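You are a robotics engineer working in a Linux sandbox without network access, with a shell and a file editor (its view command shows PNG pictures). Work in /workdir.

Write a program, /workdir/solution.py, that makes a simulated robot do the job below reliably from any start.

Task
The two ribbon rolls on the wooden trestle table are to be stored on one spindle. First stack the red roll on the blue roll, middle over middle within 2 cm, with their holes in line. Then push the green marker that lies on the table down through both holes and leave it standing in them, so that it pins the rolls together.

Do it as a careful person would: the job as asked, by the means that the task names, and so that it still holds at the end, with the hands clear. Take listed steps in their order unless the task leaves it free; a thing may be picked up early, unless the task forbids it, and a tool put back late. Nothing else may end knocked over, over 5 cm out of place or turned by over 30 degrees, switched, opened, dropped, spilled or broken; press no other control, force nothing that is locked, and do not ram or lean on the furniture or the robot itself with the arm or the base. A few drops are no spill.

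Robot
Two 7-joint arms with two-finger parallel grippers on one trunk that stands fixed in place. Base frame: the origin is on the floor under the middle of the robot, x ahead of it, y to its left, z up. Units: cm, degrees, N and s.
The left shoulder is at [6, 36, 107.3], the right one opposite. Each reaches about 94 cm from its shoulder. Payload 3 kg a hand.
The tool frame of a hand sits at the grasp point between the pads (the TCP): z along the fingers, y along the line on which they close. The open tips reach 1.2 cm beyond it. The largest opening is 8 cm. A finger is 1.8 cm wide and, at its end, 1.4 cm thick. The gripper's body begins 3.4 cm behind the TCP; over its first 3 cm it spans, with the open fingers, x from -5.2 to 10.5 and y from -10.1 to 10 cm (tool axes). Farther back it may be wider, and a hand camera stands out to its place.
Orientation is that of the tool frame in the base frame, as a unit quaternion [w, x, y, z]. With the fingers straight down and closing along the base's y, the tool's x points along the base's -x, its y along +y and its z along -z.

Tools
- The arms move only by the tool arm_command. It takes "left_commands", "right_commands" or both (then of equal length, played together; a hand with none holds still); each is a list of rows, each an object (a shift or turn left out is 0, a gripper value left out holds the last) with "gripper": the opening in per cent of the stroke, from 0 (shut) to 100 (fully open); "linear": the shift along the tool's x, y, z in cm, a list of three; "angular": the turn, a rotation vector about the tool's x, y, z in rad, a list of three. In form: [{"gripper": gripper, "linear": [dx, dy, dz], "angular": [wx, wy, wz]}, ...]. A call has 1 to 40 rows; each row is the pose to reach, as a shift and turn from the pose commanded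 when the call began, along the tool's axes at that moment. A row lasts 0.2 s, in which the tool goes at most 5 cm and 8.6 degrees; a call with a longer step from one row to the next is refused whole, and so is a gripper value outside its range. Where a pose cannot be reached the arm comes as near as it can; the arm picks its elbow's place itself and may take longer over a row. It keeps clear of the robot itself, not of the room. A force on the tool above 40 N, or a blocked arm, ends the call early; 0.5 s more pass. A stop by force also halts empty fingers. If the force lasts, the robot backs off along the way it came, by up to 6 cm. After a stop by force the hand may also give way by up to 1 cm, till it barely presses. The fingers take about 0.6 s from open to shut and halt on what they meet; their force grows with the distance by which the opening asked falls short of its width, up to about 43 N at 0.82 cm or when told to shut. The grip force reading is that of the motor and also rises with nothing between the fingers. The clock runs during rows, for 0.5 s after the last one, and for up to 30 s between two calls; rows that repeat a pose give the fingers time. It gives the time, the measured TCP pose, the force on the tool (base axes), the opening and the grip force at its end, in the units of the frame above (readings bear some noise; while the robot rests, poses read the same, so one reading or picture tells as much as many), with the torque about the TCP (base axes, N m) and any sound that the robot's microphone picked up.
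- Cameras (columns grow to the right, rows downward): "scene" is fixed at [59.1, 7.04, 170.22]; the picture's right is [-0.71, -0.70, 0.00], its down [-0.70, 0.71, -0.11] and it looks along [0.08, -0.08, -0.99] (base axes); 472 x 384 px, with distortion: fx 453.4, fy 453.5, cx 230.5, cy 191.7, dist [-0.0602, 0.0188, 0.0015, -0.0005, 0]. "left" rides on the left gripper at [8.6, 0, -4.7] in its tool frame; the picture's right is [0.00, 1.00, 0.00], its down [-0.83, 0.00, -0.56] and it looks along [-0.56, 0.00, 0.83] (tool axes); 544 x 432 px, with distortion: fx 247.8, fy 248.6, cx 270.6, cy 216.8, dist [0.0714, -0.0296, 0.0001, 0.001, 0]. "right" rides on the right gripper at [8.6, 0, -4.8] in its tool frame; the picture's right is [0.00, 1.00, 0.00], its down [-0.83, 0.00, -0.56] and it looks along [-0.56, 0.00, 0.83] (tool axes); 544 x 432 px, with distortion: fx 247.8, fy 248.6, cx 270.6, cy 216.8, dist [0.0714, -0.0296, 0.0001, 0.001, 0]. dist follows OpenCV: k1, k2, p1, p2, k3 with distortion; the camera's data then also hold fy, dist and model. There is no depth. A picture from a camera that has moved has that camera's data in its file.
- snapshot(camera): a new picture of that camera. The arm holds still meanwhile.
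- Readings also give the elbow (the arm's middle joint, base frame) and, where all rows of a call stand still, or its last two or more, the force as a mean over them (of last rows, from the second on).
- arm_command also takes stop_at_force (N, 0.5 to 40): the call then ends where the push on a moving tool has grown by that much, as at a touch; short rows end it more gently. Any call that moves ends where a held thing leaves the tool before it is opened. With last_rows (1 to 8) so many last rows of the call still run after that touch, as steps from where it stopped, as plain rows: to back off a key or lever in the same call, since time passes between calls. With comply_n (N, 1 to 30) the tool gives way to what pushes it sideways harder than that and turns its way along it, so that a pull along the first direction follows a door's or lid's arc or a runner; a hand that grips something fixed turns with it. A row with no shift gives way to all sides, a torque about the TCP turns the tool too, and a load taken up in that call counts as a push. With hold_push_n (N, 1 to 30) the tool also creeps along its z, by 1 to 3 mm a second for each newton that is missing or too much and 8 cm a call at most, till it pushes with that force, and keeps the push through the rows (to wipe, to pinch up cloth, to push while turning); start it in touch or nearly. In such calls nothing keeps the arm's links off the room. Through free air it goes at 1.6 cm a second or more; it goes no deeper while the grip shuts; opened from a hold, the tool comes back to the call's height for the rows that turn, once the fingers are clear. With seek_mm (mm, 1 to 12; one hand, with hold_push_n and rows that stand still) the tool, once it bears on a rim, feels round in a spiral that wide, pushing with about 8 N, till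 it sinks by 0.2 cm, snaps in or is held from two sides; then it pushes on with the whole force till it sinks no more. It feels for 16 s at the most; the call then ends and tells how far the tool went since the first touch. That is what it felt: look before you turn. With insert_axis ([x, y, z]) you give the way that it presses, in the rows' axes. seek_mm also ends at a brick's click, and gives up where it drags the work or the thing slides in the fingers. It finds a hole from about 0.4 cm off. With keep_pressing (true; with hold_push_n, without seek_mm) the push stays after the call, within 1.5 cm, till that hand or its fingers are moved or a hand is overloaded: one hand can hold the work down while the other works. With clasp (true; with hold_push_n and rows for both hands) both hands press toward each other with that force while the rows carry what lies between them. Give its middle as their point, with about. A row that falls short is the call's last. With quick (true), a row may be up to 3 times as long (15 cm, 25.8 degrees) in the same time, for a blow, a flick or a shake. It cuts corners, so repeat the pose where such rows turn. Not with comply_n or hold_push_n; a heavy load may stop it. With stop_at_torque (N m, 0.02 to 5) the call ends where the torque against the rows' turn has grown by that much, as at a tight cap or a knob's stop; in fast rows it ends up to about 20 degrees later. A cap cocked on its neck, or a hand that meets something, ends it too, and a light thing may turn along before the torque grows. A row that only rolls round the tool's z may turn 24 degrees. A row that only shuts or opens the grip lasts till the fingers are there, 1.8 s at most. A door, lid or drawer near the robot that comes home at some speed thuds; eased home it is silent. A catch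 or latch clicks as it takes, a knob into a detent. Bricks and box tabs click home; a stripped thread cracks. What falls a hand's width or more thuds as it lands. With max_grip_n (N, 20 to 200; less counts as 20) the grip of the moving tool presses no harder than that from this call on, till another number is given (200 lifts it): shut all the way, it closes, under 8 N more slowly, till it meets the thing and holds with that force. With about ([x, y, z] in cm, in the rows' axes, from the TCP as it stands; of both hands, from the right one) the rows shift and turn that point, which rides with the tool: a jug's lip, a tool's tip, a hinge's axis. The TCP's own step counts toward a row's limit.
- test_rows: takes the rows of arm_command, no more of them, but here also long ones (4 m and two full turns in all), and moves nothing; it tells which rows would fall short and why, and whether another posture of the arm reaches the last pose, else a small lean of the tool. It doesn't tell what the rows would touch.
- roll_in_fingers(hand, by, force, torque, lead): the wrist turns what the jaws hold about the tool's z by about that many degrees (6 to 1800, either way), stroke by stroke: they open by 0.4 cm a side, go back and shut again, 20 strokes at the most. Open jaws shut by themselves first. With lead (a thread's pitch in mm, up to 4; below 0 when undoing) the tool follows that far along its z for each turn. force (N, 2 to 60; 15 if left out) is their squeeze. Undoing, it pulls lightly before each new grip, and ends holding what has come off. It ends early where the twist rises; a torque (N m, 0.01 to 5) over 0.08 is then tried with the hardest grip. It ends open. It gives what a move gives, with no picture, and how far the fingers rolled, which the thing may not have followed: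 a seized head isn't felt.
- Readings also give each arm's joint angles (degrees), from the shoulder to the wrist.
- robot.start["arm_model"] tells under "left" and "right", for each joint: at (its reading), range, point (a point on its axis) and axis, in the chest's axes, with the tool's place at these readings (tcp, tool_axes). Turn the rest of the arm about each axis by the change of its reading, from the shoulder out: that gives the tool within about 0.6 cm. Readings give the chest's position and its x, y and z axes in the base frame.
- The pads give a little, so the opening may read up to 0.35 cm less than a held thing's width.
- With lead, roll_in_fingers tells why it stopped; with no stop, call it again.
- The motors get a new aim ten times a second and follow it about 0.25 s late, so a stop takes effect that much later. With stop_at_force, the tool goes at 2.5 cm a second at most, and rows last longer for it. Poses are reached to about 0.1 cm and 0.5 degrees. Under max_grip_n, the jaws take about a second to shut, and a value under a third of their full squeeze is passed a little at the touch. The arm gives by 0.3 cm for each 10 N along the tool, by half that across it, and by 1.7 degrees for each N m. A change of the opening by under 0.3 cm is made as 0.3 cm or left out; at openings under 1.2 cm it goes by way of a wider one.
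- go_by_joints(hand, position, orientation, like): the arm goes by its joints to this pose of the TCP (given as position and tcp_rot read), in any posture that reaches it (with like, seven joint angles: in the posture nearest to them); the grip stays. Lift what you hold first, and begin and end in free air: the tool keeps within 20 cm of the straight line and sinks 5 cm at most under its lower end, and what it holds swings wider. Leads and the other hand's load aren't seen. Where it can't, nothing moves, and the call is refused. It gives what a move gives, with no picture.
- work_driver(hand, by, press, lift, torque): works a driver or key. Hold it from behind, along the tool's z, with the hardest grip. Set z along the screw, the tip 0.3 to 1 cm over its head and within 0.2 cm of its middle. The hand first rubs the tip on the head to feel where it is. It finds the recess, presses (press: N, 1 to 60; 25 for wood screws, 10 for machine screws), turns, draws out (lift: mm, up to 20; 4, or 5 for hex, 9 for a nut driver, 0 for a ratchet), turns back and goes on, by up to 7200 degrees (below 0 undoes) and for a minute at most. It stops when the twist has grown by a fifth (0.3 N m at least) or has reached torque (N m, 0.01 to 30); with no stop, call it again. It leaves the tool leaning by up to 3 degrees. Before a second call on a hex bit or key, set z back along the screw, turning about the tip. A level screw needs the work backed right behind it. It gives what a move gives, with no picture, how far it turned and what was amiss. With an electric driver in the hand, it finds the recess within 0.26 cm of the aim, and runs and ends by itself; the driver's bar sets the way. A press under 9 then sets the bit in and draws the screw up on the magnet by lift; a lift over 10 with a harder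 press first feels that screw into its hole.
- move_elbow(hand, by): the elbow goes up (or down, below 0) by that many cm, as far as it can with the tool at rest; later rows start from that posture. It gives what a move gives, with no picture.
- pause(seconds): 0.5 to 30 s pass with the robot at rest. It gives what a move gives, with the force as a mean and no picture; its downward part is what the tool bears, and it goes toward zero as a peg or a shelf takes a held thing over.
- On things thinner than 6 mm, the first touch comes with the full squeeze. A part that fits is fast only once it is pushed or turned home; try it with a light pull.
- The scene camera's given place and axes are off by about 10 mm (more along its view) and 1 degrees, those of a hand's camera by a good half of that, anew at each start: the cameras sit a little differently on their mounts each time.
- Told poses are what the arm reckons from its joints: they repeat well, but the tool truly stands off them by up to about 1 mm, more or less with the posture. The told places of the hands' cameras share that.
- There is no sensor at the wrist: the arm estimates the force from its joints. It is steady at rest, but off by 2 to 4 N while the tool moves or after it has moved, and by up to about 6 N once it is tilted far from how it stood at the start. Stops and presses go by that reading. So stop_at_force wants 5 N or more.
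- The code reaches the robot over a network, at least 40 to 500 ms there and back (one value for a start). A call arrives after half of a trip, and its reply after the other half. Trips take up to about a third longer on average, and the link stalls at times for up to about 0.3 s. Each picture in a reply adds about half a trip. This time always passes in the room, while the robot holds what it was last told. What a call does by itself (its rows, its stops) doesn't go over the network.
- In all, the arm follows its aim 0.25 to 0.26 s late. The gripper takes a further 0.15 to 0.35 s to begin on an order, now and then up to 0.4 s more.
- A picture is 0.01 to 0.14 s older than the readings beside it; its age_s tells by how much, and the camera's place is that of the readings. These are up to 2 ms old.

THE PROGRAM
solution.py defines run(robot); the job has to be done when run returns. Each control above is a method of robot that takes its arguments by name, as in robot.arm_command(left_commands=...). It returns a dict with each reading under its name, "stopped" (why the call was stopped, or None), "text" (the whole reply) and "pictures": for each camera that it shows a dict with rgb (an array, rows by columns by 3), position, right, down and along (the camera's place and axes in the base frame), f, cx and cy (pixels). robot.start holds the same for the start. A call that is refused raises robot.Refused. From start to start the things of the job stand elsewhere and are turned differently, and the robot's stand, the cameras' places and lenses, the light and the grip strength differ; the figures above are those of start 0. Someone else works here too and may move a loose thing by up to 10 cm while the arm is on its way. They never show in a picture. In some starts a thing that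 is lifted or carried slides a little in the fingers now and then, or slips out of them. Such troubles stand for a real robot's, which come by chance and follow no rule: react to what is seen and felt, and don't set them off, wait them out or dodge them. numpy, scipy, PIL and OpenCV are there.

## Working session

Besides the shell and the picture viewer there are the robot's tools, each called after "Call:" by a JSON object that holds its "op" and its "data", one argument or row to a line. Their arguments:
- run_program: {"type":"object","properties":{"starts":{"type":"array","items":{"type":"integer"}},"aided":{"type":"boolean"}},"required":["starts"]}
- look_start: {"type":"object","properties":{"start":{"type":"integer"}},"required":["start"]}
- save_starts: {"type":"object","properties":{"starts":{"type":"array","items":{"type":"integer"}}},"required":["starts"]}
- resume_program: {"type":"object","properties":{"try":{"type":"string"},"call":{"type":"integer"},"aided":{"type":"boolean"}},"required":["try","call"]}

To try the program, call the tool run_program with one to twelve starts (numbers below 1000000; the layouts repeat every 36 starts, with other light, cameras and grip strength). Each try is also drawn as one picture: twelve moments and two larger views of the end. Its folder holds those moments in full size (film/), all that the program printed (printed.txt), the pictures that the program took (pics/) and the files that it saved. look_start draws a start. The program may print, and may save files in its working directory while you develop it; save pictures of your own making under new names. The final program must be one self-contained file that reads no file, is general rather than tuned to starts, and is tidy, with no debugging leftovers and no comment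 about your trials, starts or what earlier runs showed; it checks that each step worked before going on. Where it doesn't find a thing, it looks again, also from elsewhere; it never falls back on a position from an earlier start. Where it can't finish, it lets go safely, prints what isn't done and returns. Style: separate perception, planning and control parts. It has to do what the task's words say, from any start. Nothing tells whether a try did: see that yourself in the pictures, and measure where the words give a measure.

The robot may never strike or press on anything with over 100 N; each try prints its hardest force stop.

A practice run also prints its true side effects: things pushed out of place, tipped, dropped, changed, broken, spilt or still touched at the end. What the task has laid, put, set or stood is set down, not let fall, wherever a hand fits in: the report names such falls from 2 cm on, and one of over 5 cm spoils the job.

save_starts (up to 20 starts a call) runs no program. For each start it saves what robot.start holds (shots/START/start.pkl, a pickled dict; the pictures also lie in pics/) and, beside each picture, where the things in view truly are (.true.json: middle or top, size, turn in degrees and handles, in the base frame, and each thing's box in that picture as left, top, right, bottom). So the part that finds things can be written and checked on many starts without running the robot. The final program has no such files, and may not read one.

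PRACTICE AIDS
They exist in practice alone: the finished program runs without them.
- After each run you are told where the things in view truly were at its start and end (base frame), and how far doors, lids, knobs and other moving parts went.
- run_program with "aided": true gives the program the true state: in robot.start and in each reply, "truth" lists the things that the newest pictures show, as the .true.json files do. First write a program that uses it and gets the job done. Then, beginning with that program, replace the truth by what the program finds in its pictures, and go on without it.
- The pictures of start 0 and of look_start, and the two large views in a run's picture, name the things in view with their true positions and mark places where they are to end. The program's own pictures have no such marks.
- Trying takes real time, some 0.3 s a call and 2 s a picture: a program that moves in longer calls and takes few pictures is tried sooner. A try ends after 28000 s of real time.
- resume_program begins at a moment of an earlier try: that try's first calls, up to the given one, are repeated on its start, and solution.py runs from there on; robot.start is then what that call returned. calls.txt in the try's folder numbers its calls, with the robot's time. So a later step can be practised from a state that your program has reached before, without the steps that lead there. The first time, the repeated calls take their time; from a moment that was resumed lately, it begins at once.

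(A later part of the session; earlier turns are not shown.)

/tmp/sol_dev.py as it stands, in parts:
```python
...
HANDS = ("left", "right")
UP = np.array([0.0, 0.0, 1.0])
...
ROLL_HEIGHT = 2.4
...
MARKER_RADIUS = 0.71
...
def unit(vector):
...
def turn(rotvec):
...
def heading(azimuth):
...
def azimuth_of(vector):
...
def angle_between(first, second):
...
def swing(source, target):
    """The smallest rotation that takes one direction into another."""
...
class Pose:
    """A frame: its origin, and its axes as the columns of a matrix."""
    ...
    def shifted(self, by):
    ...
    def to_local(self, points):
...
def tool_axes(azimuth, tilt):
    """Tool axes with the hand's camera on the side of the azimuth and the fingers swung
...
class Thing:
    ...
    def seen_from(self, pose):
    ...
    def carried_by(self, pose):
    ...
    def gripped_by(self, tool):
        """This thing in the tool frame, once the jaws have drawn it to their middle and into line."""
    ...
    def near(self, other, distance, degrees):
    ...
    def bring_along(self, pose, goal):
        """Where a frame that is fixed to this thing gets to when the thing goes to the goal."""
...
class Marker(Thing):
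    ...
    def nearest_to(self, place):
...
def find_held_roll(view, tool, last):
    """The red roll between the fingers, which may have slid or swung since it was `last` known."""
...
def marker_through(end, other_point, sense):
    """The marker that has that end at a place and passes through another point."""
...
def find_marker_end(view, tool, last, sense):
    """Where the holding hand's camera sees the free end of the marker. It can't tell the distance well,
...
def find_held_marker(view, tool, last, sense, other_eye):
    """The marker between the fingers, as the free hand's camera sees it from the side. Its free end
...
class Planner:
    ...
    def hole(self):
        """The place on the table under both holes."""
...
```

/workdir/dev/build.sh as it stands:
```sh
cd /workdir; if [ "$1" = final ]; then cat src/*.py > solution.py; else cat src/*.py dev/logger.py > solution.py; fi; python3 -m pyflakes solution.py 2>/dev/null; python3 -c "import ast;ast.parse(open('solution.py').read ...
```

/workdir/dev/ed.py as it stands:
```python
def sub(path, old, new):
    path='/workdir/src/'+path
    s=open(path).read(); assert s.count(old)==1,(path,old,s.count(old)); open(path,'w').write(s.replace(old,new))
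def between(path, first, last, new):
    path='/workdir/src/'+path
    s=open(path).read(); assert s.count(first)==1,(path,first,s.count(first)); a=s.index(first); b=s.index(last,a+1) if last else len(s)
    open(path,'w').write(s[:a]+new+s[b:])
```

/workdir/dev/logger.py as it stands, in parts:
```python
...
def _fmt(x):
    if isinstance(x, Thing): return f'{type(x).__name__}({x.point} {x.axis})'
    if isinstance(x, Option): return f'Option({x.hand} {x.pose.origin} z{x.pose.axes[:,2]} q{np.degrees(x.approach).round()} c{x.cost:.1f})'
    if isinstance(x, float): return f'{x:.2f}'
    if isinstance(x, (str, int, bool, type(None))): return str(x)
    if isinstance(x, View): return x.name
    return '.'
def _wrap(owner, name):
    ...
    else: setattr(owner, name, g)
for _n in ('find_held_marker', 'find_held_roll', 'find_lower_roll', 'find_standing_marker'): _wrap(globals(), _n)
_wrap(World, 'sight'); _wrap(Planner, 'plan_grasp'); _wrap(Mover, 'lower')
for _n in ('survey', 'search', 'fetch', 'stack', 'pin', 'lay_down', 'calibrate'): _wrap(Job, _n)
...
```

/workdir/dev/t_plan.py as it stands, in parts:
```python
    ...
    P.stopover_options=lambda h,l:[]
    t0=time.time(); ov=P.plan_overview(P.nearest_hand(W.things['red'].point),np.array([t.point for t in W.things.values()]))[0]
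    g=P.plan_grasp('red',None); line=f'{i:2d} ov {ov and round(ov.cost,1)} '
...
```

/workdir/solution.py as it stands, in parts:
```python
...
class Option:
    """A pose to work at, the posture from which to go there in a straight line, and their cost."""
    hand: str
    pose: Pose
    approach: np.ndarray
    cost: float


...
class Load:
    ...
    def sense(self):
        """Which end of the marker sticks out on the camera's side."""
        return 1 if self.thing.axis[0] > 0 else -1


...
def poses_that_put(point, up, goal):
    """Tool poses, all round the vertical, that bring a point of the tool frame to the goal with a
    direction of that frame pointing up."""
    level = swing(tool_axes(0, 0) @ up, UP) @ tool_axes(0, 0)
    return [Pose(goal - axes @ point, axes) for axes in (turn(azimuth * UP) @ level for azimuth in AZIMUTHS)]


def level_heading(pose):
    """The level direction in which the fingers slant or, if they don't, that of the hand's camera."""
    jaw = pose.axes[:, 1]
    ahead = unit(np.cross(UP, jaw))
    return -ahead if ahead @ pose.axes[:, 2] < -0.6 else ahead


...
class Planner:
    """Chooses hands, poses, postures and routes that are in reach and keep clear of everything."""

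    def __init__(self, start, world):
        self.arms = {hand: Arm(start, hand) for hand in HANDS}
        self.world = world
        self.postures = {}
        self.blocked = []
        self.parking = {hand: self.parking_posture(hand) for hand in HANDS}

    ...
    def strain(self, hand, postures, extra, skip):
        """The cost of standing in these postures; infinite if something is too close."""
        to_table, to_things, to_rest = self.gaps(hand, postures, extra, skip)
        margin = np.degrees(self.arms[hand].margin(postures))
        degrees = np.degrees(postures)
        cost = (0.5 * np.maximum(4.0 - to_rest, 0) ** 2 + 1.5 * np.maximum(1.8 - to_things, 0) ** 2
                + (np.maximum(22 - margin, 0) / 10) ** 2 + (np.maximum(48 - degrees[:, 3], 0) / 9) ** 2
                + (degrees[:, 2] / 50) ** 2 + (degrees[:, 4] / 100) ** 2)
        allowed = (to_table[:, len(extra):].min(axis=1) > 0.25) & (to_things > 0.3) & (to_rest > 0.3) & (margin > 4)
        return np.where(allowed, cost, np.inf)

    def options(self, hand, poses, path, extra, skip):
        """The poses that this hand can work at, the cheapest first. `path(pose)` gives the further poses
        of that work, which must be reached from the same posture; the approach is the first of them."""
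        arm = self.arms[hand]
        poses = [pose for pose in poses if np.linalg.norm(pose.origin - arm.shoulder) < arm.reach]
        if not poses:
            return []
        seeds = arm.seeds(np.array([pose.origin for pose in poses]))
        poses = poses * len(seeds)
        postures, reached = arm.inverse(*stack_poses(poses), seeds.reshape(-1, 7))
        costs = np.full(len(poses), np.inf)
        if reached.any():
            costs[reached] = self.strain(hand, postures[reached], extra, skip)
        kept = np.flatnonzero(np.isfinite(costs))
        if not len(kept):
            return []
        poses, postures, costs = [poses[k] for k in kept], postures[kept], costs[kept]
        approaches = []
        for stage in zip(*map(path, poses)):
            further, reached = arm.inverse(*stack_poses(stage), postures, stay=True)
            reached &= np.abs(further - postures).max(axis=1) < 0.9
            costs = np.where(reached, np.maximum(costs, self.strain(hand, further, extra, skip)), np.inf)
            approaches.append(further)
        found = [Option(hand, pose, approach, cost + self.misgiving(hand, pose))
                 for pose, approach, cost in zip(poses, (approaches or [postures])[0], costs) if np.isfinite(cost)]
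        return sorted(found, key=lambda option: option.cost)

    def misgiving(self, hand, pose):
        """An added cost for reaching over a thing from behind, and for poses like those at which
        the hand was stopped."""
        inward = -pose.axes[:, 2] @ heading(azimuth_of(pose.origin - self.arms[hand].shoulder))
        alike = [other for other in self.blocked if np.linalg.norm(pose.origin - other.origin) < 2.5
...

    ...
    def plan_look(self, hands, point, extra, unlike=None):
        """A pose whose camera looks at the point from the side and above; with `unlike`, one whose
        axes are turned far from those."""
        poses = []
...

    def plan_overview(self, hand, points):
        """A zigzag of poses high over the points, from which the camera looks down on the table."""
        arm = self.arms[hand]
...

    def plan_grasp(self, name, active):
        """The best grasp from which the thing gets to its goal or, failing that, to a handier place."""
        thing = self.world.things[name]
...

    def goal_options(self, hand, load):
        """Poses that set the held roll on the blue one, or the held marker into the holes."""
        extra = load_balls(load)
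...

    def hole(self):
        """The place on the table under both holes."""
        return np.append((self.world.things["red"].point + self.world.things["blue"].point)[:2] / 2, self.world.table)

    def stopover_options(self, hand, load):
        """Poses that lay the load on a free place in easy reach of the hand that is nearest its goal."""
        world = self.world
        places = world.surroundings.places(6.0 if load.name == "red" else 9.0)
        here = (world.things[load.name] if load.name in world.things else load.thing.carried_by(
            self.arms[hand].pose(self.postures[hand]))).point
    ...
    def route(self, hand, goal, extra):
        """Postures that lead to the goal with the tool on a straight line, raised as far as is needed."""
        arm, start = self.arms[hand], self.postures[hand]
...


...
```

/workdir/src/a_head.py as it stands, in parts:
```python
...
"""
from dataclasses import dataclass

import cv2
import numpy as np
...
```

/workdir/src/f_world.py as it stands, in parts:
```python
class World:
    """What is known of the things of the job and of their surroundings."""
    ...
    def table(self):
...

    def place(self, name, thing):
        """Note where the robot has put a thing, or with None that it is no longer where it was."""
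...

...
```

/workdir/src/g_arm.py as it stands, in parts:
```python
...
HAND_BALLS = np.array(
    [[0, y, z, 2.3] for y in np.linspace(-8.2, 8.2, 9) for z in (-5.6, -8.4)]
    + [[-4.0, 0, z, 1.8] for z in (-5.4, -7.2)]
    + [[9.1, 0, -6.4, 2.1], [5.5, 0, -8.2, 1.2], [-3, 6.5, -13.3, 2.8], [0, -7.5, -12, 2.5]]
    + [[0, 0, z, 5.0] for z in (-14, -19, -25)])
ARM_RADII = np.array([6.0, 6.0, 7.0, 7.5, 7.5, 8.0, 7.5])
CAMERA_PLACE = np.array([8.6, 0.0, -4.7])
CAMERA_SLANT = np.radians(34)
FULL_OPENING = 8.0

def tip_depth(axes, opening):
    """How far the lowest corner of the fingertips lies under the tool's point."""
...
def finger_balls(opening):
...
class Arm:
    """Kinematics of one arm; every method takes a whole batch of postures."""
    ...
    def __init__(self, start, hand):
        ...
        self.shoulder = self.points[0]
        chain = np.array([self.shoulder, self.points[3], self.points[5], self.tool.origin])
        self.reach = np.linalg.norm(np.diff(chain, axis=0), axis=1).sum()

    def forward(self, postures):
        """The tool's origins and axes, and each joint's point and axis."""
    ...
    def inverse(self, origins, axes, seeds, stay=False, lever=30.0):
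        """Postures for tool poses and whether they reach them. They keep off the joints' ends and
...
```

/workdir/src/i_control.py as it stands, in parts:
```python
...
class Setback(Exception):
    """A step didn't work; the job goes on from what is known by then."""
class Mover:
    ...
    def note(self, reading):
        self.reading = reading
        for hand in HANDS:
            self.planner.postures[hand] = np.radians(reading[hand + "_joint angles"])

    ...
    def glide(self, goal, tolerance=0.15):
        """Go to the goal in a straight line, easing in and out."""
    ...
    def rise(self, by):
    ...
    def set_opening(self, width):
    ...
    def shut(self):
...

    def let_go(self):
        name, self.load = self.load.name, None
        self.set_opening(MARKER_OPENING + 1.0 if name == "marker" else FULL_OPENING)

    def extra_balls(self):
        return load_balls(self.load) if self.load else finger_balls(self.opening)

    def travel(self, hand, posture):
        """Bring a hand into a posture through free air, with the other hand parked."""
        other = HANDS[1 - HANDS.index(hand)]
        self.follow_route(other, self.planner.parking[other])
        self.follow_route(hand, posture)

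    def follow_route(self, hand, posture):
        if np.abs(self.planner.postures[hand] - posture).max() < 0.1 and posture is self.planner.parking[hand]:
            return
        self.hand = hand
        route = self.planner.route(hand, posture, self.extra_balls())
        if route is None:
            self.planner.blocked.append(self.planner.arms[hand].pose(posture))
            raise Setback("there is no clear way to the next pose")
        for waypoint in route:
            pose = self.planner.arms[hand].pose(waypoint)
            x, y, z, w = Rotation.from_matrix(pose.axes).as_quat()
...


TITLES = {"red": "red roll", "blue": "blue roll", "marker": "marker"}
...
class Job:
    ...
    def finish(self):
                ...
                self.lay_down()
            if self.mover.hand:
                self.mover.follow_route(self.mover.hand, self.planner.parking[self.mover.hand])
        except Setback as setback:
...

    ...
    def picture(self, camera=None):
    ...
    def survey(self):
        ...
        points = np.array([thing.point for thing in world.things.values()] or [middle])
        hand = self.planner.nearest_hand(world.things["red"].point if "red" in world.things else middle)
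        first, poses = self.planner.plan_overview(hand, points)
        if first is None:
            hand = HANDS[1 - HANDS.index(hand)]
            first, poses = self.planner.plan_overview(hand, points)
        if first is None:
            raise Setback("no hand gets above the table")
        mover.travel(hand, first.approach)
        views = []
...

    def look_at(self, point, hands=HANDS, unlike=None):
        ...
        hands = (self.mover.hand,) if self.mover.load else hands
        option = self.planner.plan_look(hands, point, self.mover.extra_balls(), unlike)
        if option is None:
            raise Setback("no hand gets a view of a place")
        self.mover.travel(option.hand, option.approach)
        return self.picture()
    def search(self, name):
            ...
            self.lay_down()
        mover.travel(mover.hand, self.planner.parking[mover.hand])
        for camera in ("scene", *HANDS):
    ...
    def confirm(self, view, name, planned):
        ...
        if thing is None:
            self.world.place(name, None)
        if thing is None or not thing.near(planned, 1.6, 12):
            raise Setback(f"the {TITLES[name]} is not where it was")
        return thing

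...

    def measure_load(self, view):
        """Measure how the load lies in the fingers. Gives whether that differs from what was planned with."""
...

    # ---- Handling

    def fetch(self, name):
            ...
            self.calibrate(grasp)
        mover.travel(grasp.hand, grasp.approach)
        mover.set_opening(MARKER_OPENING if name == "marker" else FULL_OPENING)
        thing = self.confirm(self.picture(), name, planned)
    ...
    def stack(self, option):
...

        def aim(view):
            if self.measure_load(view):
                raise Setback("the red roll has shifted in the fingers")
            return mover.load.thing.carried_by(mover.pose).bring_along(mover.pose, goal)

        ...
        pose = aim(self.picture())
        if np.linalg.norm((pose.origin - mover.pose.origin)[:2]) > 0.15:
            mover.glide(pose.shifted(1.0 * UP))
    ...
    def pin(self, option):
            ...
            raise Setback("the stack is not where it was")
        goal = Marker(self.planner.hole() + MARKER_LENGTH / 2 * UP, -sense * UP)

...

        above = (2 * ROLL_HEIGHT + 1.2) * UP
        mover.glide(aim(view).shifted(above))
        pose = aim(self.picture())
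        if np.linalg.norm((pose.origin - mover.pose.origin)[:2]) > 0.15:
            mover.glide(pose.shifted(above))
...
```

View /workdir/dev/t.png

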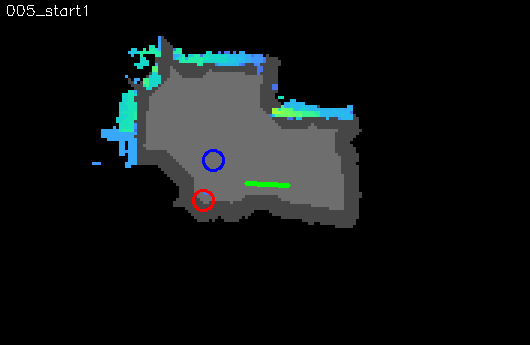

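```bash
cd /workdir && cat > src/h_plan.py <<'E'
AZIMUTHS = np.radians(np.arange(0, 360, 15))
OPENING = {"red": FULL_OPENING, "marker": 4.6}
MARKER_TILT = np.radians(33)
CARRY_HEIGHT = 4.2


@dataclass
class Option:
    """A pose to work at, the posture from which to go there in a straight line, and their cost."""
    hand: str
    pose: Pose
    approach: np.ndarray
    cost: float


@dataclass
class Load:
    """A thing in the hand: its name, its pose in the tool frame, the direction of that frame that
    pointed up when it was taken, and whether that pose has been measured in full."""
    name: str
    thing: Thing
    up: np.ndarray
    sure: bool = True

    @property
    def sense(self):
        """Which end of the marker sticks out on the camera's side."""
        return 1 if self.thing.axis[0] > 0 else -1

    def balls(self):
        """The balls of the thing and of the fingers that hold it and then let go of it."""
        return np.vstack([finger_balls(OPENING[self.name]), self.thing.balls()])


def other_hand(hand):
    return HANDS[1 - HANDS.index(hand)]


def stack_poses(poses):
    return np.array([pose.origin for pose in poses]), np.array([pose.axes for pose in poses])


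def roll_grasps(roll):
    """Ways to take a roll across its outside, as (cost, poses). Tilted fingers reach farther,
    and farther still if they take the roll high and short of its middle."""
    lying = swing(UP, roll.axis)
    for cost, degrees, depth, short in ((0.0, 30, 0.4, 0.15), (0.3, 18, 0.55, 0.1), (0.8, 0, 0.7, 0.0),
                                        (0.6, 40, 0.4, 0.2), (2.0, 42, 0.2, 0.65)):
        poses = [Pose(roll.point - lying @ (depth * UP + short * heading(azimuth)),
                      lying @ tool_axes(azimuth, np.radians(degrees))) for azimuth in AZIMUTHS]
        yield cost, [pose for pose in poses if abs(pose.axes[2, 1]) < 0.14]


def marker_grasps(marker, table, for_pinning):
    """Ways to take the lying marker, as (cost, poses). For pinning, the fingers slant toward the end that
    goes into the holes: the hand then slants as well when the marker is upright, and its camera sees
    that end. Jaws that come down askew reach farther, and turn the marker into line as they shut."""
    if for_pinning:
        ways = [(0.0, 1, 1.6, MARKER_TILT), (1.5, 1, 3.8, MARKER_TILT),
                (1.5, -1, 1.6, MARKER_TILT), (2.2, -1, 3.6, MARKER_TILT)]
    else:
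        ways = [(0.3 * abs(back) + 0.5 * (tilt != MARKER_TILT), sense, back, tilt) for sense in (1, -1)
                for back in (0.0, 3.8, -3.8) for tilt in (MARKER_TILT, 0.0)]
    for cost, sense, back, tilt in ways:
        place = marker.point - sense * back * marker.axis
        place[2] = table + tip_depth(tool_axes(0, tilt), 0) + 0.1
        for extra, skews in ((0.0, [0]), (3.0, [-20, 20]), (6.0, [-38, 38])):
            yield cost + extra, [Pose(place, tool_axes(azimuth_of(sense * marker.axis) + skew, tilt))
                                 for skew in np.radians(skews)]


def poses_that_put(point, up, goal):
    """Tool poses, all round the vertical, that bring a point of the tool frame to the goal with a
    direction of that frame pointing up."""
    level = swing(tool_axes(0, 0) @ up, UP) @ tool_axes(0, 0)
    return [Pose(goal - axes @ point, axes) for axes in (turn(azimuth * UP) @ level for azimuth in AZIMUTHS)]


def poses_that_look(point, distance, tilt, slant):
    """Tool poses, all round the vertical and with that tilt, whose camera is at a distance from the
    point and sees it at that slant from straight down."""
    poses = []
    for azimuth in AZIMUTHS:
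        axes = tool_axes(azimuth, tilt)
        eye = point - distance * (np.sin(slant) * heading(azimuth) - np.cos(slant) * UP)
        poses.append(Pose(eye - axes @ CAMERA_PLACE, axes))
    return poses


def level_heading(pose):
    """The level direction in which the fingers slant or, if they don't, that of the hand's camera."""
    ahead = unit(np.cross(UP, pose.axes[:, 1]))
    return -ahead if ahead @ pose.axes[:, 2] < -0.6 else ahead


def no_path(pose):
    return [pose]


def path_to_grasp(pose):
    return [pose.shifted(10 * UP)]


def path_to_lay(pose):
    return [pose.shifted(CARRY_HEIGHT * UP)]


def path_to_stack(pose):
    """First to where the camera sees the blue roll beside the held one, then over it; last the way out."""
    above = pose.shifted((CARRY_HEIGHT - ROLL_HEIGHT) * UP)
    return [above.shifted(-7 * level_heading(pose)), above, pose.shifted(7 * UP)]


def path_to_pin(pose):
    """First to where the camera sees the whole hole, then over it; last the way out."""
    above = pose.shifted((2 * ROLL_HEIGHT + 1.5) * UP)
    return [above.shifted(2 * UP - 5 * level_heading(pose)), above, pose.shifted(-9 * pose.axes[:, 2])]


class Planner:
    """Chooses hands, poses, postures and routes that are in reach and keep clear of everything."""

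    def __init__(self, start, world):
        self.arms = {hand: Arm(start, hand) for hand in HANDS}
        self.world = world
        self.postures = {}
        self.blocked = []
        self.parking = {hand: self.parking_posture(hand) for hand in HANDS}

    def parking_posture(self, hand):
        arm = self.arms[hand]
        origin = arm.shoulder + [39, 0, 5]
        return arm.inverse(origin[None], tool_axes(np.pi, 0)[None], arm.seeds(origin[None])[2])[0][0]

    def range_to(self, hand, points):
        return np.linalg.norm((points - self.arms[hand].shoulder)[..., :2], axis=-1)

    def nearest_hand(self, point):
        return min(HANDS, key=lambda hand: self.range_to(hand, point))

    # ---- Judging poses

    def gaps(self, hand, postures, extra, skip, other_posture):
        """For each posture, the distance of each ball to the table, and the least distances to the things
        of the job that are not in `skip` and to all else. `extra` are the balls of fingers and load."""
        middles, radii = self.arms[hand].balls(postures, np.vstack([extra, HAND_BALLS]))
        to_table = middles[..., 2] - self.world.table - radii
        to_things = self.world.distance_to_things(middles, skip) - radii
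        theirs, their_radii = self.arms[other_hand(hand)].balls(other_posture[None], WHOLE_HAND)
        to_rest = (np.linalg.norm(middles[:, :, None] - theirs[0], axis=-1) - their_radii).min(axis=2)
        if self.world.surroundings is not None:
            to_rest = np.minimum(to_rest, self.world.surroundings.distance(middles))
        return to_table, to_things.min(axis=1), (to_rest - radii).min(axis=1)

    def strain(self, hand, postures, extra, skip, other_posture):
        """The cost of standing in these postures; infinite if something is too close."""
        to_table, to_things, to_rest = self.gaps(hand, postures, extra, skip, other_posture)
        margin = np.degrees(self.arms[hand].margin(postures))
        degrees = np.degrees(postures)
        cost = (0.5 * np.maximum(4.0 - to_rest, 0) ** 2 + 1.5 * np.maximum(1.8 - to_things, 0) ** 2
                + (np.maximum(22 - margin, 0) / 10) ** 2 + (np.maximum(48 - degrees[:, 3], 0) / 9) ** 2
                + (degrees[:, 2] / 50) ** 2 + (degrees[:, 4] / 100) ** 2)
        allowed = (to_table[:, len(extra):].min(axis=1) > 0.25) & (to_things > 0.3) & (to_rest > 0.3) & (margin > 4)
        return np.where(allowed, cost, np.inf)

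    def misgiving(self, hand, pose):
        """An added cost for reaching over a thing from behind, and for poses like those at which
        the hand was stopped."""
        inward = -pose.axes[:, 2] @ heading(azimuth_of(pose.origin - self.arms[hand].shoulder))
        alike = [other for other in self.blocked if np.linalg.norm(pose.origin - other.origin) < 2.5
                 and np.trace(pose.axes.T @ other.axes) > 1 + 2 * np.cos(0.45)]
        return 2.0 * max(inward, 0) + 12.0 * len(alike)

    def options(self, hand, poses, path, extra, skip=(), other_stays=False):
        """The poses that this hand can work at, the cheapest first. `path(pose)` gives the further poses
        of that work, which must be reached from the same posture; the approach is the first of them.
        The other hand is taken to be parked, unless it stays where it is."""
        arm = self.arms[hand]
        scene = extra, skip, (self.postures if other_stays else self.parking)[other_hand(hand)]
        poses = [pose for pose in poses if arm.may_reach(pose)]
        if not poses:
            return []
        seeds = arm.seeds(np.array([pose.origin for pose in poses]))
        poses = poses * len(seeds)
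        postures, reached = arm.inverse(*stack_poses(poses), seeds.reshape(-1, 7))
        costs = np.where(reached, self.strain(hand, postures, *scene), np.inf)
        kept = np.flatnonzero(np.isfinite(costs))
        if not len(kept):
            return []
        poses, postures, costs = [poses[k] for k in kept], postures[kept], costs[kept]
        approaches = []
        for stage in zip(*map(path, poses)):
            further, reached = arm.inverse(*stack_poses(stage), postures, stay=True)
            reached &= np.abs(further - postures).max(axis=1) < 0.9
            costs = np.where(reached, np.maximum(costs, self.strain(hand, further, *scene)), np.inf)
            approaches.append(further)
        found = [Option(hand, pose, approach, cost + max(self.misgiving(hand, one) for one in [pose, path(pose)[0]]))
                 for pose, approach, cost in zip(poses, approaches[0], costs) if np.isfinite(cost)]
        return sorted(found, key=lambda option: option.cost)

    @staticmethod
    def effort(first, second):
        return 0.5 * float(np.linalg.norm(first - second))

    def cheapest(self, options):
        return min(options, key=lambda one: one.cost + self.effort(self.postures[one.hand], one.approach), default=None)

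    # ---- Poses to look from

    def plan_overview(self, hand, points):
        """A zigzag of poses high over the points, from which the camera looks down on the table."""
        arm = self.arms[hand]
        middle = (points.min(axis=0) + points.max(axis=0)) / 2
        distance = np.clip(self.range_to(hand, middle) - 6, 62, 80)
        pivot = np.append(arm.shoulder[:2], self.world.table + 36)
        poses = []
        for k in range(-4, 5):
            azimuth = azimuth_of(middle - pivot) - np.sign(pivot[1]) * 5.5 * k / distance
            poses.append(Pose(pivot + (distance + 2.75 * (-1) ** k) * heading(azimuth),
                              tool_axes(azimuth, np.radians(42))))
        options = self.options(hand, poses[4:5], lambda pose: [poses[0], poses[-1]], finger_balls(FULL_OPENING))
        return self.cheapest(options), poses

    def plan_look(self, hands, point, extra, unlike=None):
        """A pose whose camera looks at the point from the side and above; with `unlike`, one whose
        axes are turned far from those."""
        poses = [pose for angles in np.radians([(0, -38), (48, 36)]) for pose in poses_that_look(point, 23, *angles)]
        options = [option for hand in hands for option in self.options(hand, poses, no_path, extra)]
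        if unlike is not None:
            for option in options:
                option.cost += 4 * (1 + option.pose.axes[:, 1] @ unlike[:, 1])
        return self.cheapest(options)

    def plan_side_look(self, holder, tool):
        """A pose of the free hand whose camera sees from the side what the other hand holds."""
        def frontal(pose):
            return float(level_heading(pose) @ level_heading(tool))

        poses = [pose for distance in (32, 42, 54) for pose in poses_that_look(tool.origin, distance, *np.radians([-12, -52]))
                 if -0.05 < frontal(pose) < 0.8]
        options = self.options(other_hand(holder), poses, no_path, finger_balls(FULL_OPENING), other_stays=True)
        for option in options:
            option.cost += 3 * frontal(option.pose) + 0.08 * np.linalg.norm(option.pose.origin - tool.origin)
        return self.cheapest(options)

    # ---- Poses to work at

    def plan_grasp(self, name, active):
        """The best grasp from which the thing gets to its goal or, failing that, to a handier place."""
        thing = self.world.things[name]
        for direct in (True, False):
            ways = marker_grasps(thing, self.world.table, direct) if name == "marker" else roll_grasps(thing)
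            best, least = None, np.inf
            for cost, poses in sorted(ways, key=lambda way: way[0]):
                poses = [pose for pose in poses if self.has_room_to_turn(name, pose)]
                for hand in HANDS if cost < least else ():
                    grasps = self.options(hand, poses, path_to_grasp, finger_balls(OPENING[name]), (name,))[:24]
                    if not grasps:
                        continue
                    load = Load(name, thing.gripped_by(poses[0]), poses[0].axes[2])
                    for put in (self.goal_options if direct else self.stopover_options)(hand, load)[:24]:
                        for grasp in grasps:
                            total = (cost + grasp.cost + put.cost + self.effort(grasp.approach, put.approach)
                                     + 0.5 * self.effort(self.postures[hand], grasp.approach) + (hand != active))
                            if total < least:
                                best, least = grasp, total
            if best is not None:
                return best
        return None

    def has_room_to_turn(self, name, grasp):
        """Whether a thing stays off the others while the shutting jaws turn it into line."""
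        before = self.world.things[name]
        after = before.gripped_by(grasp).carried_by(grasp)
        swept = np.linspace(before.balls(), after.balls(), 6)
        gaps = (self.world.distance_to_things(swept[..., :3], (name,)) - swept[..., 3]).min(axis=1)
        return before.near(after, 1.0, 3) or gaps.min() >= min(gaps[0], 1.0)

    def goal_options(self, hand, load):
        """Poses that set the held roll on the blue one, or the held marker into the holes."""
        if load.name == "red":
            goal = self.world.things["blue"].point + ROLL_HEIGHT * UP
            poses = poses_that_put(load.thing.point, load.thing.axis, goal)
            return self.options(hand, poses, path_to_stack, load.balls(), ("red", "blue"))
        poses = poses_that_put(load.thing.end(load.sense), -load.sense * load.thing.axis, self.world.hole())
        return self.options(hand, poses, path_to_pin, load.balls(), World.NAMES)

    def stopover_options(self, hand, load):
        """Poses that lay the load on a free place in easy reach of the hand that is nearest its goal."""
        world = self.world
        taker = self.nearest_hand(world.things["blue"].point) if "blue" in world.things else hand
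        if load.name == "red":
            up, height = load.thing.axis, ROLL_HEIGHT
        else:
            up, height = unit(load.up - (load.up @ load.thing.axis) * load.thing.axis), MARKER_RADIUS
        for place in self.free_places(hand, taker, load.name):
            poses = poses_that_put(load.thing.point, up, place + height * UP)
            options = self.options(hand, poses, path_to_lay, load.balls(), (load.name,))
            if load.name == "marker":
                outward = heading(azimuth_of(place - self.arms[taker].shoulder))
                for option in options:
                    option.cost += 1.5 * (1 - outward @ option.pose.axes @ load.thing.axis)
            if options:
                return sorted(options, key=lambda option: option.cost)
        return []

    def free_places(self, giver, taker, name):
        """Up to three places for a thing, well inside the table's edge and handy for both hands."""
        world = self.world
        places = world.surroundings.places(6.0 if name == "red" else 9.0)
        room = np.minimum(world.surroundings.distance(places + 2 * UP), world.distance_to_things(places + UP, (name,)))
        lying = name in world.things
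        here = world.things[name].point if lying else self.arms[giver].pose(self.postures[giver]).origin
        ways = np.linalg.norm((places - here)[:, :2], axis=1)
        costs = 0.03 * ways + 0.1 * np.maximum(13 - room, 0) ** 2 + np.where(lying & (ways < 6), np.inf, 0)
        for hand in (giver, taker):
            costs += 0.03 * np.maximum(np.abs(self.range_to(hand, places) - 68) - 7, 0) ** 2
        for _ in range(3):
            if np.isfinite(costs).any():
                place = places[np.argmin(costs)]
                costs[np.linalg.norm(places - place, axis=1) < 6] = np.inf
                yield place

    # ---- Ways through free air

    def route(self, hand, goal, extra):
        """Postures that lead to the goal with the tool on a straight line, raised as far as is needed."""
        arm, start = self.arms[hand], self.postures[hand]
        ends = np.array([start, goal])
        origins, axes = arm.forward(ends)[:2]
        for lift in (0, 2, 5, 10, 16, 24):
            raised, reached = arm.inverse(origins + lift * UP, axes, ends, stay=True) if lift else (ends, [True])
            legs = 1 + int(max(np.abs(raised[1] - raised[0]).max(), np.linalg.norm(origins[1] - origins[0]) / 16))
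            shares = np.linspace(0, 1, legs + 1)[:, None]
            way = raised[0] + shares * (raised[1] - raised[0])
            if legs > 1:
                line = origins[0] + shares * (origins[1] - origins[0]) + lift * UP
                way[1:-1] = arm.inverse(line[1:-1], axes[:1], way[1:-1], stay=True, lever=0.0)[0]
            way = np.vstack([start, way, goal]) if lift else way
            dense = np.vstack([np.linspace(a, b, 16) for a, b in zip(way, way[1:])])
            to_table, to_things, to_rest = self.gaps(hand, dense, extra, (), self.postures[other_hand(hand)])
            if all(reached) and all(gap.min() > min(wanted, gap[0] - 0.3, gap[-1] - 0.3) for gap, wanted in
                                    ((to_table.min(axis=1), 2.5), (to_things, 1.3), (to_rest, 3.0))):
                return way[1:]
        return None


E
python3 - <<'E'
import sys; sys.path.insert(0,'dev')
from ed import *
sub('g_arm.py','ARM_RADII =','WHOLE_HAND = np.array([[0, 0, 0, 10.0], [0, 0, -9, 12.5], [0, 0, -20, 8.0]])\nARM_RADII =')
sub('g_arm.py','CAMERA_SLANT = np.radians(34)\n','')
sub('g_arm.py','''        chain = np.array([self.shoulder, self.points[3], self.points[5], self.tool.origin])
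        self.reach = np.linalg.norm(np.diff(chain, axis=0), axis=1).sum()
''','''        self.length = np.linalg.norm(np.diff(self.points[[0, 3, 5]], axis=0), axis=1).sum()
        self.wrist = self.tool.to_local(self.points[5])

    def may_reach(self, pose):
        """Whether the arm is long enough for a pose. The wrist lies on a circle round the tool's axis."""
        shoulder = pose.to_local(self.shoulder)
        return np.hypot(np.hypot(*shoulder[:2]) - np.hypot(*self.wrist[:2]), shoulder[2] - self.wrist[2]) < self.length
''')
sub('f_world.py','''    def place(self''','''    def hole(self):
        """The place on the table under both holes."""
        return np.append((self.things["red"].point + self.things["blue"].point)[:2] / 2, self.table)

    def distance_to_things(self, points, skip):
        distances = [thing.distance(points) for name, thing in self.things.items() if name not in skip]
        return np.min(distances or [np.full(points.shape[:-1], 99.0)], axis=0)

    def place(self''')
c='i_control.py'
between(c,'    def let_go(self)','        if route is None:','''    def let_go(self):
        name, self.load = self.load.name, None
        self.set_opening(OPENING[name])

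    def extra_balls(self, hand):
        """The balls of a hand's fingers and of what they hold."""
        if self.load and hand == self.hand:
            return self.load.balls()
        return finger_balls(self.reading[hand + "_grip_width"])

    def travel(self, option):
        """Bring a hand through free air to where its work begins, with the other hand parked."""
        self.park(other_hand(option.hand))
        self.hand = option.hand
        self.follow_route(option.hand, option.approach)

    def park(self, hand):
        if np.abs(self.planner.postures[hand] - self.planner.parking[hand]).max() > 0.1:
            self.follow_route(hand, self.planner.parking[hand])

    def follow_route(self, hand, posture):
        route = self.planner.route(hand, posture, self.extra_balls(hand))
''')
s=open('src/'+c).read()
s=s.replace('mover.travel(option.hand, option.approach)','mover.travel(option)').replace('mover.travel(hand, first.approach)','mover.travel(first)').replace('mover.travel(grasp.hand, grasp.approach)','mover.travel(grasp)')
s=s.replace('mover.travel(mover.hand, self.planner.parking[mover.hand])','for hand in HANDS:\n            mover.park(hand)')
s=s.replace('''            if self.mover.hand:
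                self.mover.follow_route(self.mover.hand, self.planner.parking[self.mover.hand])''','''            for hand in HANDS:
                self.mover.park(hand)''')
s=s.replace('MARKER_OPENING if name == "marker" else FULL_OPENING','OPENING[name]').replace('MARKER_OPENING','OPENING[name]').replace('self.mover.extra_balls(), unlike','self.mover.extra_balls(hands[0]), unlike').replace('self.planner.hole()','world.hole()').replace('HANDS[1 - HANDS.index(hand)]','other_hand(hand)')
open('src/'+c,'w').write(s)
between(c,'    def measure_load','    # ---- Handling','''    def see_load(self, view):
        """Measure with the hand's own camera how the load lies in the fingers. Gives whether it was seen.
        That camera tells that the marker has moved, but not whether it slid or swung."""
        load, tool = self.mover.load, self.mover.pose
        last = load.thing.carried_by(tool)
        if load.name == "red":
            thing = find_held_roll(view, tool, last)
        else:
            end, farther = find_marker_end(view, tool, last, load.sense)
            thing = None if end is None else marker_through(end, last.nearest_to(tool.origin), load.sense)
            if end is None or np.linalg.norm(end - last.end(load.sense)) > 0.2 or abs(farther) > 1.2:
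                load.sure = False
        if thing is not None:
            load.thing = thing.seen_from(tool)
        return thing is not None

    def see_marker_from_side(self, own_view):
        """Measure with the free hand's camera how the marker lies in the fingers."""
        mover, load = self.mover, self.mover.load
        option = self.planner.plan_side_look(mover.hand, mover.pose)
        if option is None:
            return
        mover.follow_route(option.hand, option.approach)
        marker = find_held_marker(self.picture(option.hand), mover.pose, load.thing.carried_by(mover.pose),
                                  load.sense, own_view.pose.origin)
        if marker is not None:
            load.thing, load.sure = marker.seen_from(mover.pose), True

    def aim(self, view, goal, planned):
        """The tool pose that brings the load, as it now lies in the fingers, to the goal."""
        mover, load = self.mover, self.mover.load
        self.see_load(view)
        if not load.sure:
            self.see_marker_from_side(view)
        pose = load.thing.carried_by(mover.pose).bring_along(mover.pose, goal)
        if abs(pose.origin[2] - planned.origin[2]) > 0.8 or angle_between(pose.axes[2], planned.axes[2]) > 0.07:
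            raise Setback(f"the {TITLES[load.name]} has shifted in the fingers")
        return pose

''')
sub(c,'''        world.place(name, None)
        mover.rise(7.0)
        self.measure_load(self.picture())
''','''        if not self.see_load(self.picture()):
            mover.let_go()
            raise Setback(f"the {TITLES[name]} doesn't lie well in the fingers")
        mover.load.sure = True
        world.place(name, None)
        mover.rise(CARRY_HEIGHT)
''')
between(c,'''
        def aim(view):
            if self.measure_load(view):
                raise Setback("the red''','        if np.linalg.norm((pose.origin','''        mover.glide(self.aim(view, goal, option.pose).shifted(1.2 * UP))
        pose = self.aim(self.picture(), goal, option.pose)
''')
between(c,'''
        def aim(view):
            if self.measure_load(view):
                raise Setback("the marker''','        if np.linalg.norm((pose.origin','''        above = (2 * ROLL_HEIGHT + 1.2) * UP
        mover.glide(self.aim(view, goal, option.pose).shifted(above))
        pose = self.aim(self.picture(), goal, option.pose)
''')
s=open('dev/logger.py').read()
s=s.replace("('find_held_marker',","('find_marker_end', 'find_held_marker',").replace("_wrap(World, 'sight')","_wrap(MarkerMatch, 'search'); _wrap(Planner, 'plan_side_look'); _wrap(World, 'sight')")
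s=s.replace("    if isinstance(x, View)","    if isinstance(x, tuple) and len(x) <= 3 and isinstance(x[-1], float): return ' '.join(str(y) if isinstance(y, np.ndarray) else _fmt(y) for y in x)\n    if isinstance(x, View)")
open('dev/logger.py','w').write(s)
E
cd dev; python3 t_plan.py | cut -c1-200 | sed 's/\[[^]]*\]//g'; sh build.sh
```

```text
 0 ov 0.0 l t30 s1 c0.0  c0.0  | l t33 s1 c0.3  c0.6  1.0s
 1 ov 3.5 l t30 s1 c0.2  c0.0  | l t33 s1 c0.1  c0.4  1.8s
 2 ov 0.4 l t30 s1 c0.1  c0.0  | r t33 s1 c1.6  c0.4  2.0s
 3 ov 0.0 RELAY | r t33 s1 c0.2  c0.6  1.0s
 4 ov 0.0 l t30 s1 c0.2  c0.2  | r t33 s1 c0.2  c0.3  1.9s
 5 ov 3.9 l t42 s1 c0.0  c2.5  | r t33 s1 c0.7  c0.7  1.1s
 6 ov None r t42 s1 c1.6  c0.2  | r t33 s1 c0.2  c0.4  0.9s
 7 ov 0.2 l t42 s1 c0.5  c0.2  | r t33 s-1 c0.2  c0.3  1.0s
 8 ov 0.2 l t30 s1 c0.2  c0.0  | r t33 s-1 c0.4  c0.4  2.0s
 9 ov 4.6 l t30 s1 c0.2  c0.0  | l t33 s-1 c0.3  c0.3  1.1s
10 ov 0.0 l t30 s1 c0.2  c0.0  | l t33 s1 c0.2  c0.5  1.3s
11 ov 0.0 l t30 s1 c0.2  c0.0  | l t33 s1 c0.0  c0.4  2.0s
12 ov 0.0 RELAY | r t33 s1 c0.2  c0.4  1.5s
13 ov 0.0 l t30 s1 c0.1  c0.0  | l t33 s1 c0.6  c0.4  2.4s
14 ov 0.0 l t30 s1 c0.2  c0.0  | l t33 s1 c0.0  c0.4  1.8s
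15 ov 0.0 l t30 s1 c0.3  c0.0  | r t33 s1 c0.5  c0.3  2.5s
16 ov 0.0 l t30 s1 c0.1  c0.2  | l t33 s1 c1.8  c0.4  1.5s
17 ov None l t30 s1 c0.0  c0.0  | r t33 s1 c0.1  c0.4  1.0s
18 ov 0.0 l t30 s1 c0.1  c0.2  | l t33 s-1 c0.0  c0.4  1.4s
19 ov 0.4 l t40 s1 c0.7  c0.2  | r t33 s1 c0.2  c0.4  0.8s
20 ov 0.0 l t30 s1 c0.3  c0.2  | l t33 s1 c0.3  c0.4  2.2s
21 ov 0.0 l t30 s1 c0.2  c0.0  | r t33 s-1 c0.2  c0.4  2.1s
22 ov None r t30 s1 c0.2  c0.0  | r t33 s1 c1.0  c0.3  2.0s
23 ov 0.0 r t40 s1 c0.1  c0.1  | l t33 s1 c0.8  c0.6  1.6s
24 ov 0.0 l t30 s1 c0.1  c0.0  | l t33 s1 c0.2  c0.3  1.2s
25 ov 0.0 l t30 s1 c0.1  c0.0  | r t33 s1 c0.1  c0.4  1.3s
26 ov 0.0 r t30 s1 c0.2  c0.1  | r t33 s1 c0.7  c0.4  1.5s
27 ov 2.7 r t30 s1 c0.1  c0.0  | r t33 s1 c0.5  c0.3  1.7s
28 ov 0.0 l t30 s1 c0.1  c0.0  | r t33 s1 c0.4  c0.4  1.2s
29 ov 0.0 r t42 s1 c0.0  c1.2  | r t33 s1 c0.3  c0.8  1.1s
30 ov 0.0 l t30 s1 c0.2  c0.2  | r t33 s1 c0.0  c0.4  2.3s
31 ov 4.8 l t30 s1 c0.2  c0.2  | l t33 s1 c0.7  c0.3  2.1s
32 ov 0.0 r t30 s1 c0.2  c0.4  | r t33 s1 c0.2  c0.5  1.8s
33 ov 0.0 l t30 s1 c0.1  c0.0  | l t33 s-1 c1.0  c0.3  1.5s
34 ov 1.0 l t30 s1 c0.0  c0.1  | r t33 s1 c0.2  c0.4  1.3s
35 ov 0.2 l t30 s1 c0.2  c0.0  | l t33 s1 c0.3  c0.6  1.1s
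```

```bash
cd /workdir && python3 - <<'E'
import sys; sys.path.insert(0,'dev')
from ed import *
between('h_plan.py','    def plan_overview','    def plan_look','''    def plan_overview(self, middle, favourite):
        """A zigzag of poses high over a place, from which a hand's camera looks down on the table.
        Gives the way to its first pose and the poses, or None."""
        found = []
        for hand, shift in product(HANDS, (0, 1, 2, 4)):
            distance = np.clip(self.range_to(hand, middle) - 6, 62, 80)
            pivot = np.append(self.arms[hand].shoulder[:2], self.world.table + 36)
            azimuths = azimuth_of(middle - pivot) + np.sign(pivot[1]) * 5.5 * (shift - np.arange(-4, 5)) / distance
            poses = [Pose(pivot + (distance + 2.75 * (-1) ** k) * heading(azimuth), tool_axes(azimuth, np.radians(42)))
                     for k, azimuth in enumerate(azimuths)]
            ends = [poses[0], poses[-1]]
            for option in self.options(hand, poses[4:5], lambda pose: ends, finger_balls(FULL_OPENING))[:1]:
                found.append((option.cost + shift + 2.5 * (hand != favourite), option, poses))
        return min(found, key=lambda entry: entry[0])[1:] if found else None

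''')
sub('a_head.py','from dataclasses import dataclass\n','from dataclasses import dataclass\nfrom itertools import product\n')
between('i_control.py','        hand = self.planner.nearest_hand(world.things["red"]','        mover.travel(first)','''        hand = self.planner.nearest_hand(world.things["red"].point if "red" in world.things else middle)
        plan = self.planner.plan_overview((points.min(axis=0) + points.max(axis=0)) / 2, hand)
        if plan is None:
            raise Setback("no hand gets above the table")
        first, poses = plan
''')
s=open('dev/t_plan.py').read()
s=s.replace("ov=P.plan_overview(P.nearest_hand(W.things['red'].point),np.array([t.point for t in W.things.values()]))[0]","pts=np.array([t.point for t in W.things.values()]); ov=P.plan_overview((pts.min(0)+pts.max(0))/2,P.nearest_hand(W.things['red'].point))[0]")
open('dev/t_plan.py','w').write(s)
open('dev/lg.sh','w').write('''# short log: lg.sh RUN [first line] [last line]
grep -v " go_ " /workdir/runs/$1/log.txt | sed 's/\\[ *-\\?[0-9]*\\. .*\\] F/F/; s/stopped in row/stop/; s/(\\(left\\|right\\) hand): the force on the tool changed.*/touch/; s/ \\[0. 0. 1.\\]//; s/  */ /g' | sed -n "${2:-1},${3:-999}p" | cut -c1-180
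''')
E
sh dev/build.sh
```

```text
(no output)
```

Call:
{"op": "run_program", "data": {
  "starts": [1,9,25],
  "aided": true
}}

```text
start 1: the program ran to its end; ended at 115 s after 76 calls; force stops 0; side effects: none; picture: runs/006_start1/film.png
truly, at the start (base frame, cm): ribbon roll middle [68.1, 8.7, 77.2], turned -41.0 degrees; ribbon roll middle [81.4, 5.6, 77.2], turned -159.0 degrees; marker middle [73.5, -12.6, 76.7], turned -2.0 degrees; tissue middle [84.8, 43.9, 82.8], its own corners [[79.5, 51.6, 82.8], [80.2, 35.7, 82.8], [90.2, 36.1, 82.8], [89.5, 52.1, 82.8]], 100% lying open; tissue box middle [84.8, 43.9, 79.4], turned -92.0 degrees; duct tape roll middle [98.2, 39.5, 88.8], turned -2.0 degrees
truly, at the end (base frame, cm): ribbon roll middle [81.4, 5.6, 79.6], turned -40.0 degrees; ribbon roll middle [81.4, 5.6, 77.2], turned -159.0 degrees; marker middle [81.4, 5.7, 82.9], turned -45.0 degrees
truly, parts that move: trestle table drawer slides from 0 (shut) to 336 (open) mm: 0 at the start, 0 to 0 on the way, 0 at the end; cassette radio cassette door turns from 0 (shut) to 48 (open) degrees: 0 at the start, 0 to 0 on the way, 0 at the end; cassette radio volume dial turns from 0 (shut) to 240 (open) degrees: 0 at the start, 0 to 0 on the way, 0 at the end; cassette radio tuning dial turns from 0 (shut) to 270 (open) degrees: 40 at the start, 40 to 40 on the way, 40 at the end; cassette radio rewind key slides from 0 (shut) to 4 (open) mm: -0 at the start, -0 to -0 on the way, -0 at the end; cassette radio play key slides from 0 (shut) to 4 (open) mm: -0 at the start, -0 to -0 on the way, -0 at the end; cassette radio forward key slides from 0 (shut) to 4 (open) mm: -0 at the start, -0 to -0 on the way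, -0 at the end; cassette radio stop key slides from 0 (shut) to 4 (open) mm: -0 at the start, -0 to -0 on the way, -0 at the end
Done: the red roll lies on the blue one, and the marker stands in both holes.

start 9: the program ran to its end; ended at 1034 s after 604 calls; force stops 0; side effects: none; picture: runs/006_start9/film.png
truly, at the start (base frame, cm): ribbon roll middle [85.8, 13.8, 77.2], turned 137.0 degrees; ribbon roll middle [61.8, -18.5, 77.2], turned 141.0 degrees; marker middle [76.0, -17.3, 76.7], turned -122.0 degrees; tissue middle [77.1, 36.3, 82.8], its own corners [[72.0, 44.2, 82.8], [72.3, 28.2, 82.8], [82.3, 28.4, 82.8], [81.9, 44.4, 82.8]], 100% lying open; tissue box middle [77.1, 36.3, 79.4], turned -93.0 degrees; duct tape roll middle [90.4, 31.6, 88.8], turned -3.0 degrees
truly, at the end (base frame, cm): ribbon roll middle [61.8, -18.6, 79.6], turned 94.0 degrees; ribbon roll middle [61.8, -18.5, 77.2], turned 141.0 degrees; marker middle [61.9, -18.5, 82.9], turned -30.0 degrees; tissue middle [77.1, 36.3, 82.8], its own corners [[72.0, 44.2, 82.8], [72.3, 28.2, 82.8], [82.3, 28.4, 82.8], [81.9, 44.4, 82.8]], 100% lying open
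truly, parts that move: cassette radio rewind key slides from 0 (shut) to 4 (open) mm: -0 at the start, -0 to -0 on the way, -0 at the end; cassette radio play key slides from 0 (shut) to 4 (open) mm: -0 at the start, -0 to -0 on the way, -0 at the end; cassette radio forward key slides from 0 (shut) to 4 (open) mm: -0 at the start, -0 to -0 on the way, -0 at the end; cassette radio stop key slides from 0 (shut) to 4 (open) mm: -0 at the start, -0 to -0 on the way, -0 at the end; cassette radio eject key slides from 0 (shut) to 4 (open) mm: -0 at the start, -0 to -0 on the way, -0 at the end; cassette radio mode switch slides from 0 (shut) to 36 (open) mm: 0 at the start, 0 to 0 on the way, 0 at the end; trestle table drawer slides from 0 (shut) to 336 (open) mm: 0 at the start, 0 to 0 on the way, 0 at the end; cassette radio tuning dial turns from 0 (shut) to 270 (open) degrees: 40 at the start, 40 to 40 on the way, 40 at the end
Setback: the marker doesn't stand in the holes.
Setback: the marker is not where it was.
Setback: the marker is nowhere to be seen.
Setback: the marker is nowhere to be seen.
Setback: the marker is nowhere to be seen.
Setback: the marker is nowhere to be seen.
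Setback: the marker is nowhere to be seen.
Setback: the marker is nowhere to be seen.
Setback: the marker is nowhere to be seen.
Setback: the marker is nowhere to be seen.
Setback: the marker is nowhere to be seen.
Setback: the marker is nowhere to be seen.
Setback: the marker is nowhere to be seen.
Setback: the marker is nowhere to be seen.
Setback: the marker is nowhere to be seen.
Setback: the marker is nowhere to be seen.
Setback: the marker is nowhere to be seen.
Setback: the marker is nowhere to be seen.
Setback: the marker is nowhere to be seen.
Not done: the rolls are stacked, but the marker doesn't stand in them.

start 25: the program ran to its end; ended at 133 s after 85 calls; force stops 0; side effects: none; picture: runs/006_start25/film.png
truly, at the start (base frame, cm): ribbon roll middle [83.8, 19.5, 77.2], turned 145.0 degrees; ribbon roll middle [74.1, 5.1, 77.2], turned 100.0 degrees; marker middle [83.2, -4.9, 76.7], turned -171.0 degrees; tissue middle [70.1, 52.1, 82.8], its own corners [[63.7, 59.0, 82.8], [66.7, 43.3, 82.8], [76.5, 45.2, 82.8], [73.5, 60.9, 82.8]], 100% lying open; tissue box middle [70.1, 52.1, 79.4], turned -83.0 degrees; letter middle [102.3, -15.1, 83.7], turned -73.0 degrees; folder middle [108.0, -14.9, 92.9], turned -83.0 degrees; folder middle [108.0, -14.9, 91.7], turned -83.0 degrees; folder middle [108.0, -14.9, 90.1], turned -83.0 degrees; duct tape roll middle [84.0, 49.7, 88.8], turned 7.0 degrees
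truly, at the end (base frame, cm): ribbon roll middle [74.1, 5.1, 79.6], turned 130.0 degrees; ribbon roll middle [74.1, 5.1, 77.2], turned 100.0 degrees; marker middle [74.1, 5.2, 82.9], turned -14.0 degrees; tissue middle [70.1, 52.1, 82.8], its own corners [[63.7, 59.0, 82.8], [66.7, 43.3, 82.8], [76.5, 45.2, 82.8], [73.5, 60.9, 82.8]], 100% lying open; tissue box middle [70.1, 52.1, 79.4], turned -83.0 degrees
truly, parts that move: trestle table drawer slides from 0 (shut) to 336 (open) mm: 0 at the start, 0 to 0 on the way, 0 at the end; cassette radio rewind key slides from 0 (shut) to 4 (open) mm: -0 at the start, -0 to -0 on the way, -0 at the end; cassette radio mode switch slides from 0 (shut) to 36 (open) mm: 0 at the start, 0 to 0 on the way, 0 at the end; cassette radio play key slides from 0 (shut) to 4 (open) mm: -0 at the start, -0 to -0 on the way, -0 at the end; cassette radio forward key slides from 0 (shut) to 4 (open) mm: -0 at the start, -0 to -0 on the way, -0 at the end; cassette radio stop key slides from 0 (shut) to 4 (open) mm: -0 at the start, -0 to -0 on the way, -0 at the end; cassette radio eject key slides from 0 (shut) to 4 (open) mm: -0 at the start, -0 to -0 on the way, -0 at the end; cassette radio tuning dial turns from 0 (shut) to 270 (open) degrees: 40 at the start, 40 to 40 on the way, 40 at the end
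Setback: the marker is not where it was.
Done: the red roll lies on the blue one, and the marker stands in both holes.
```

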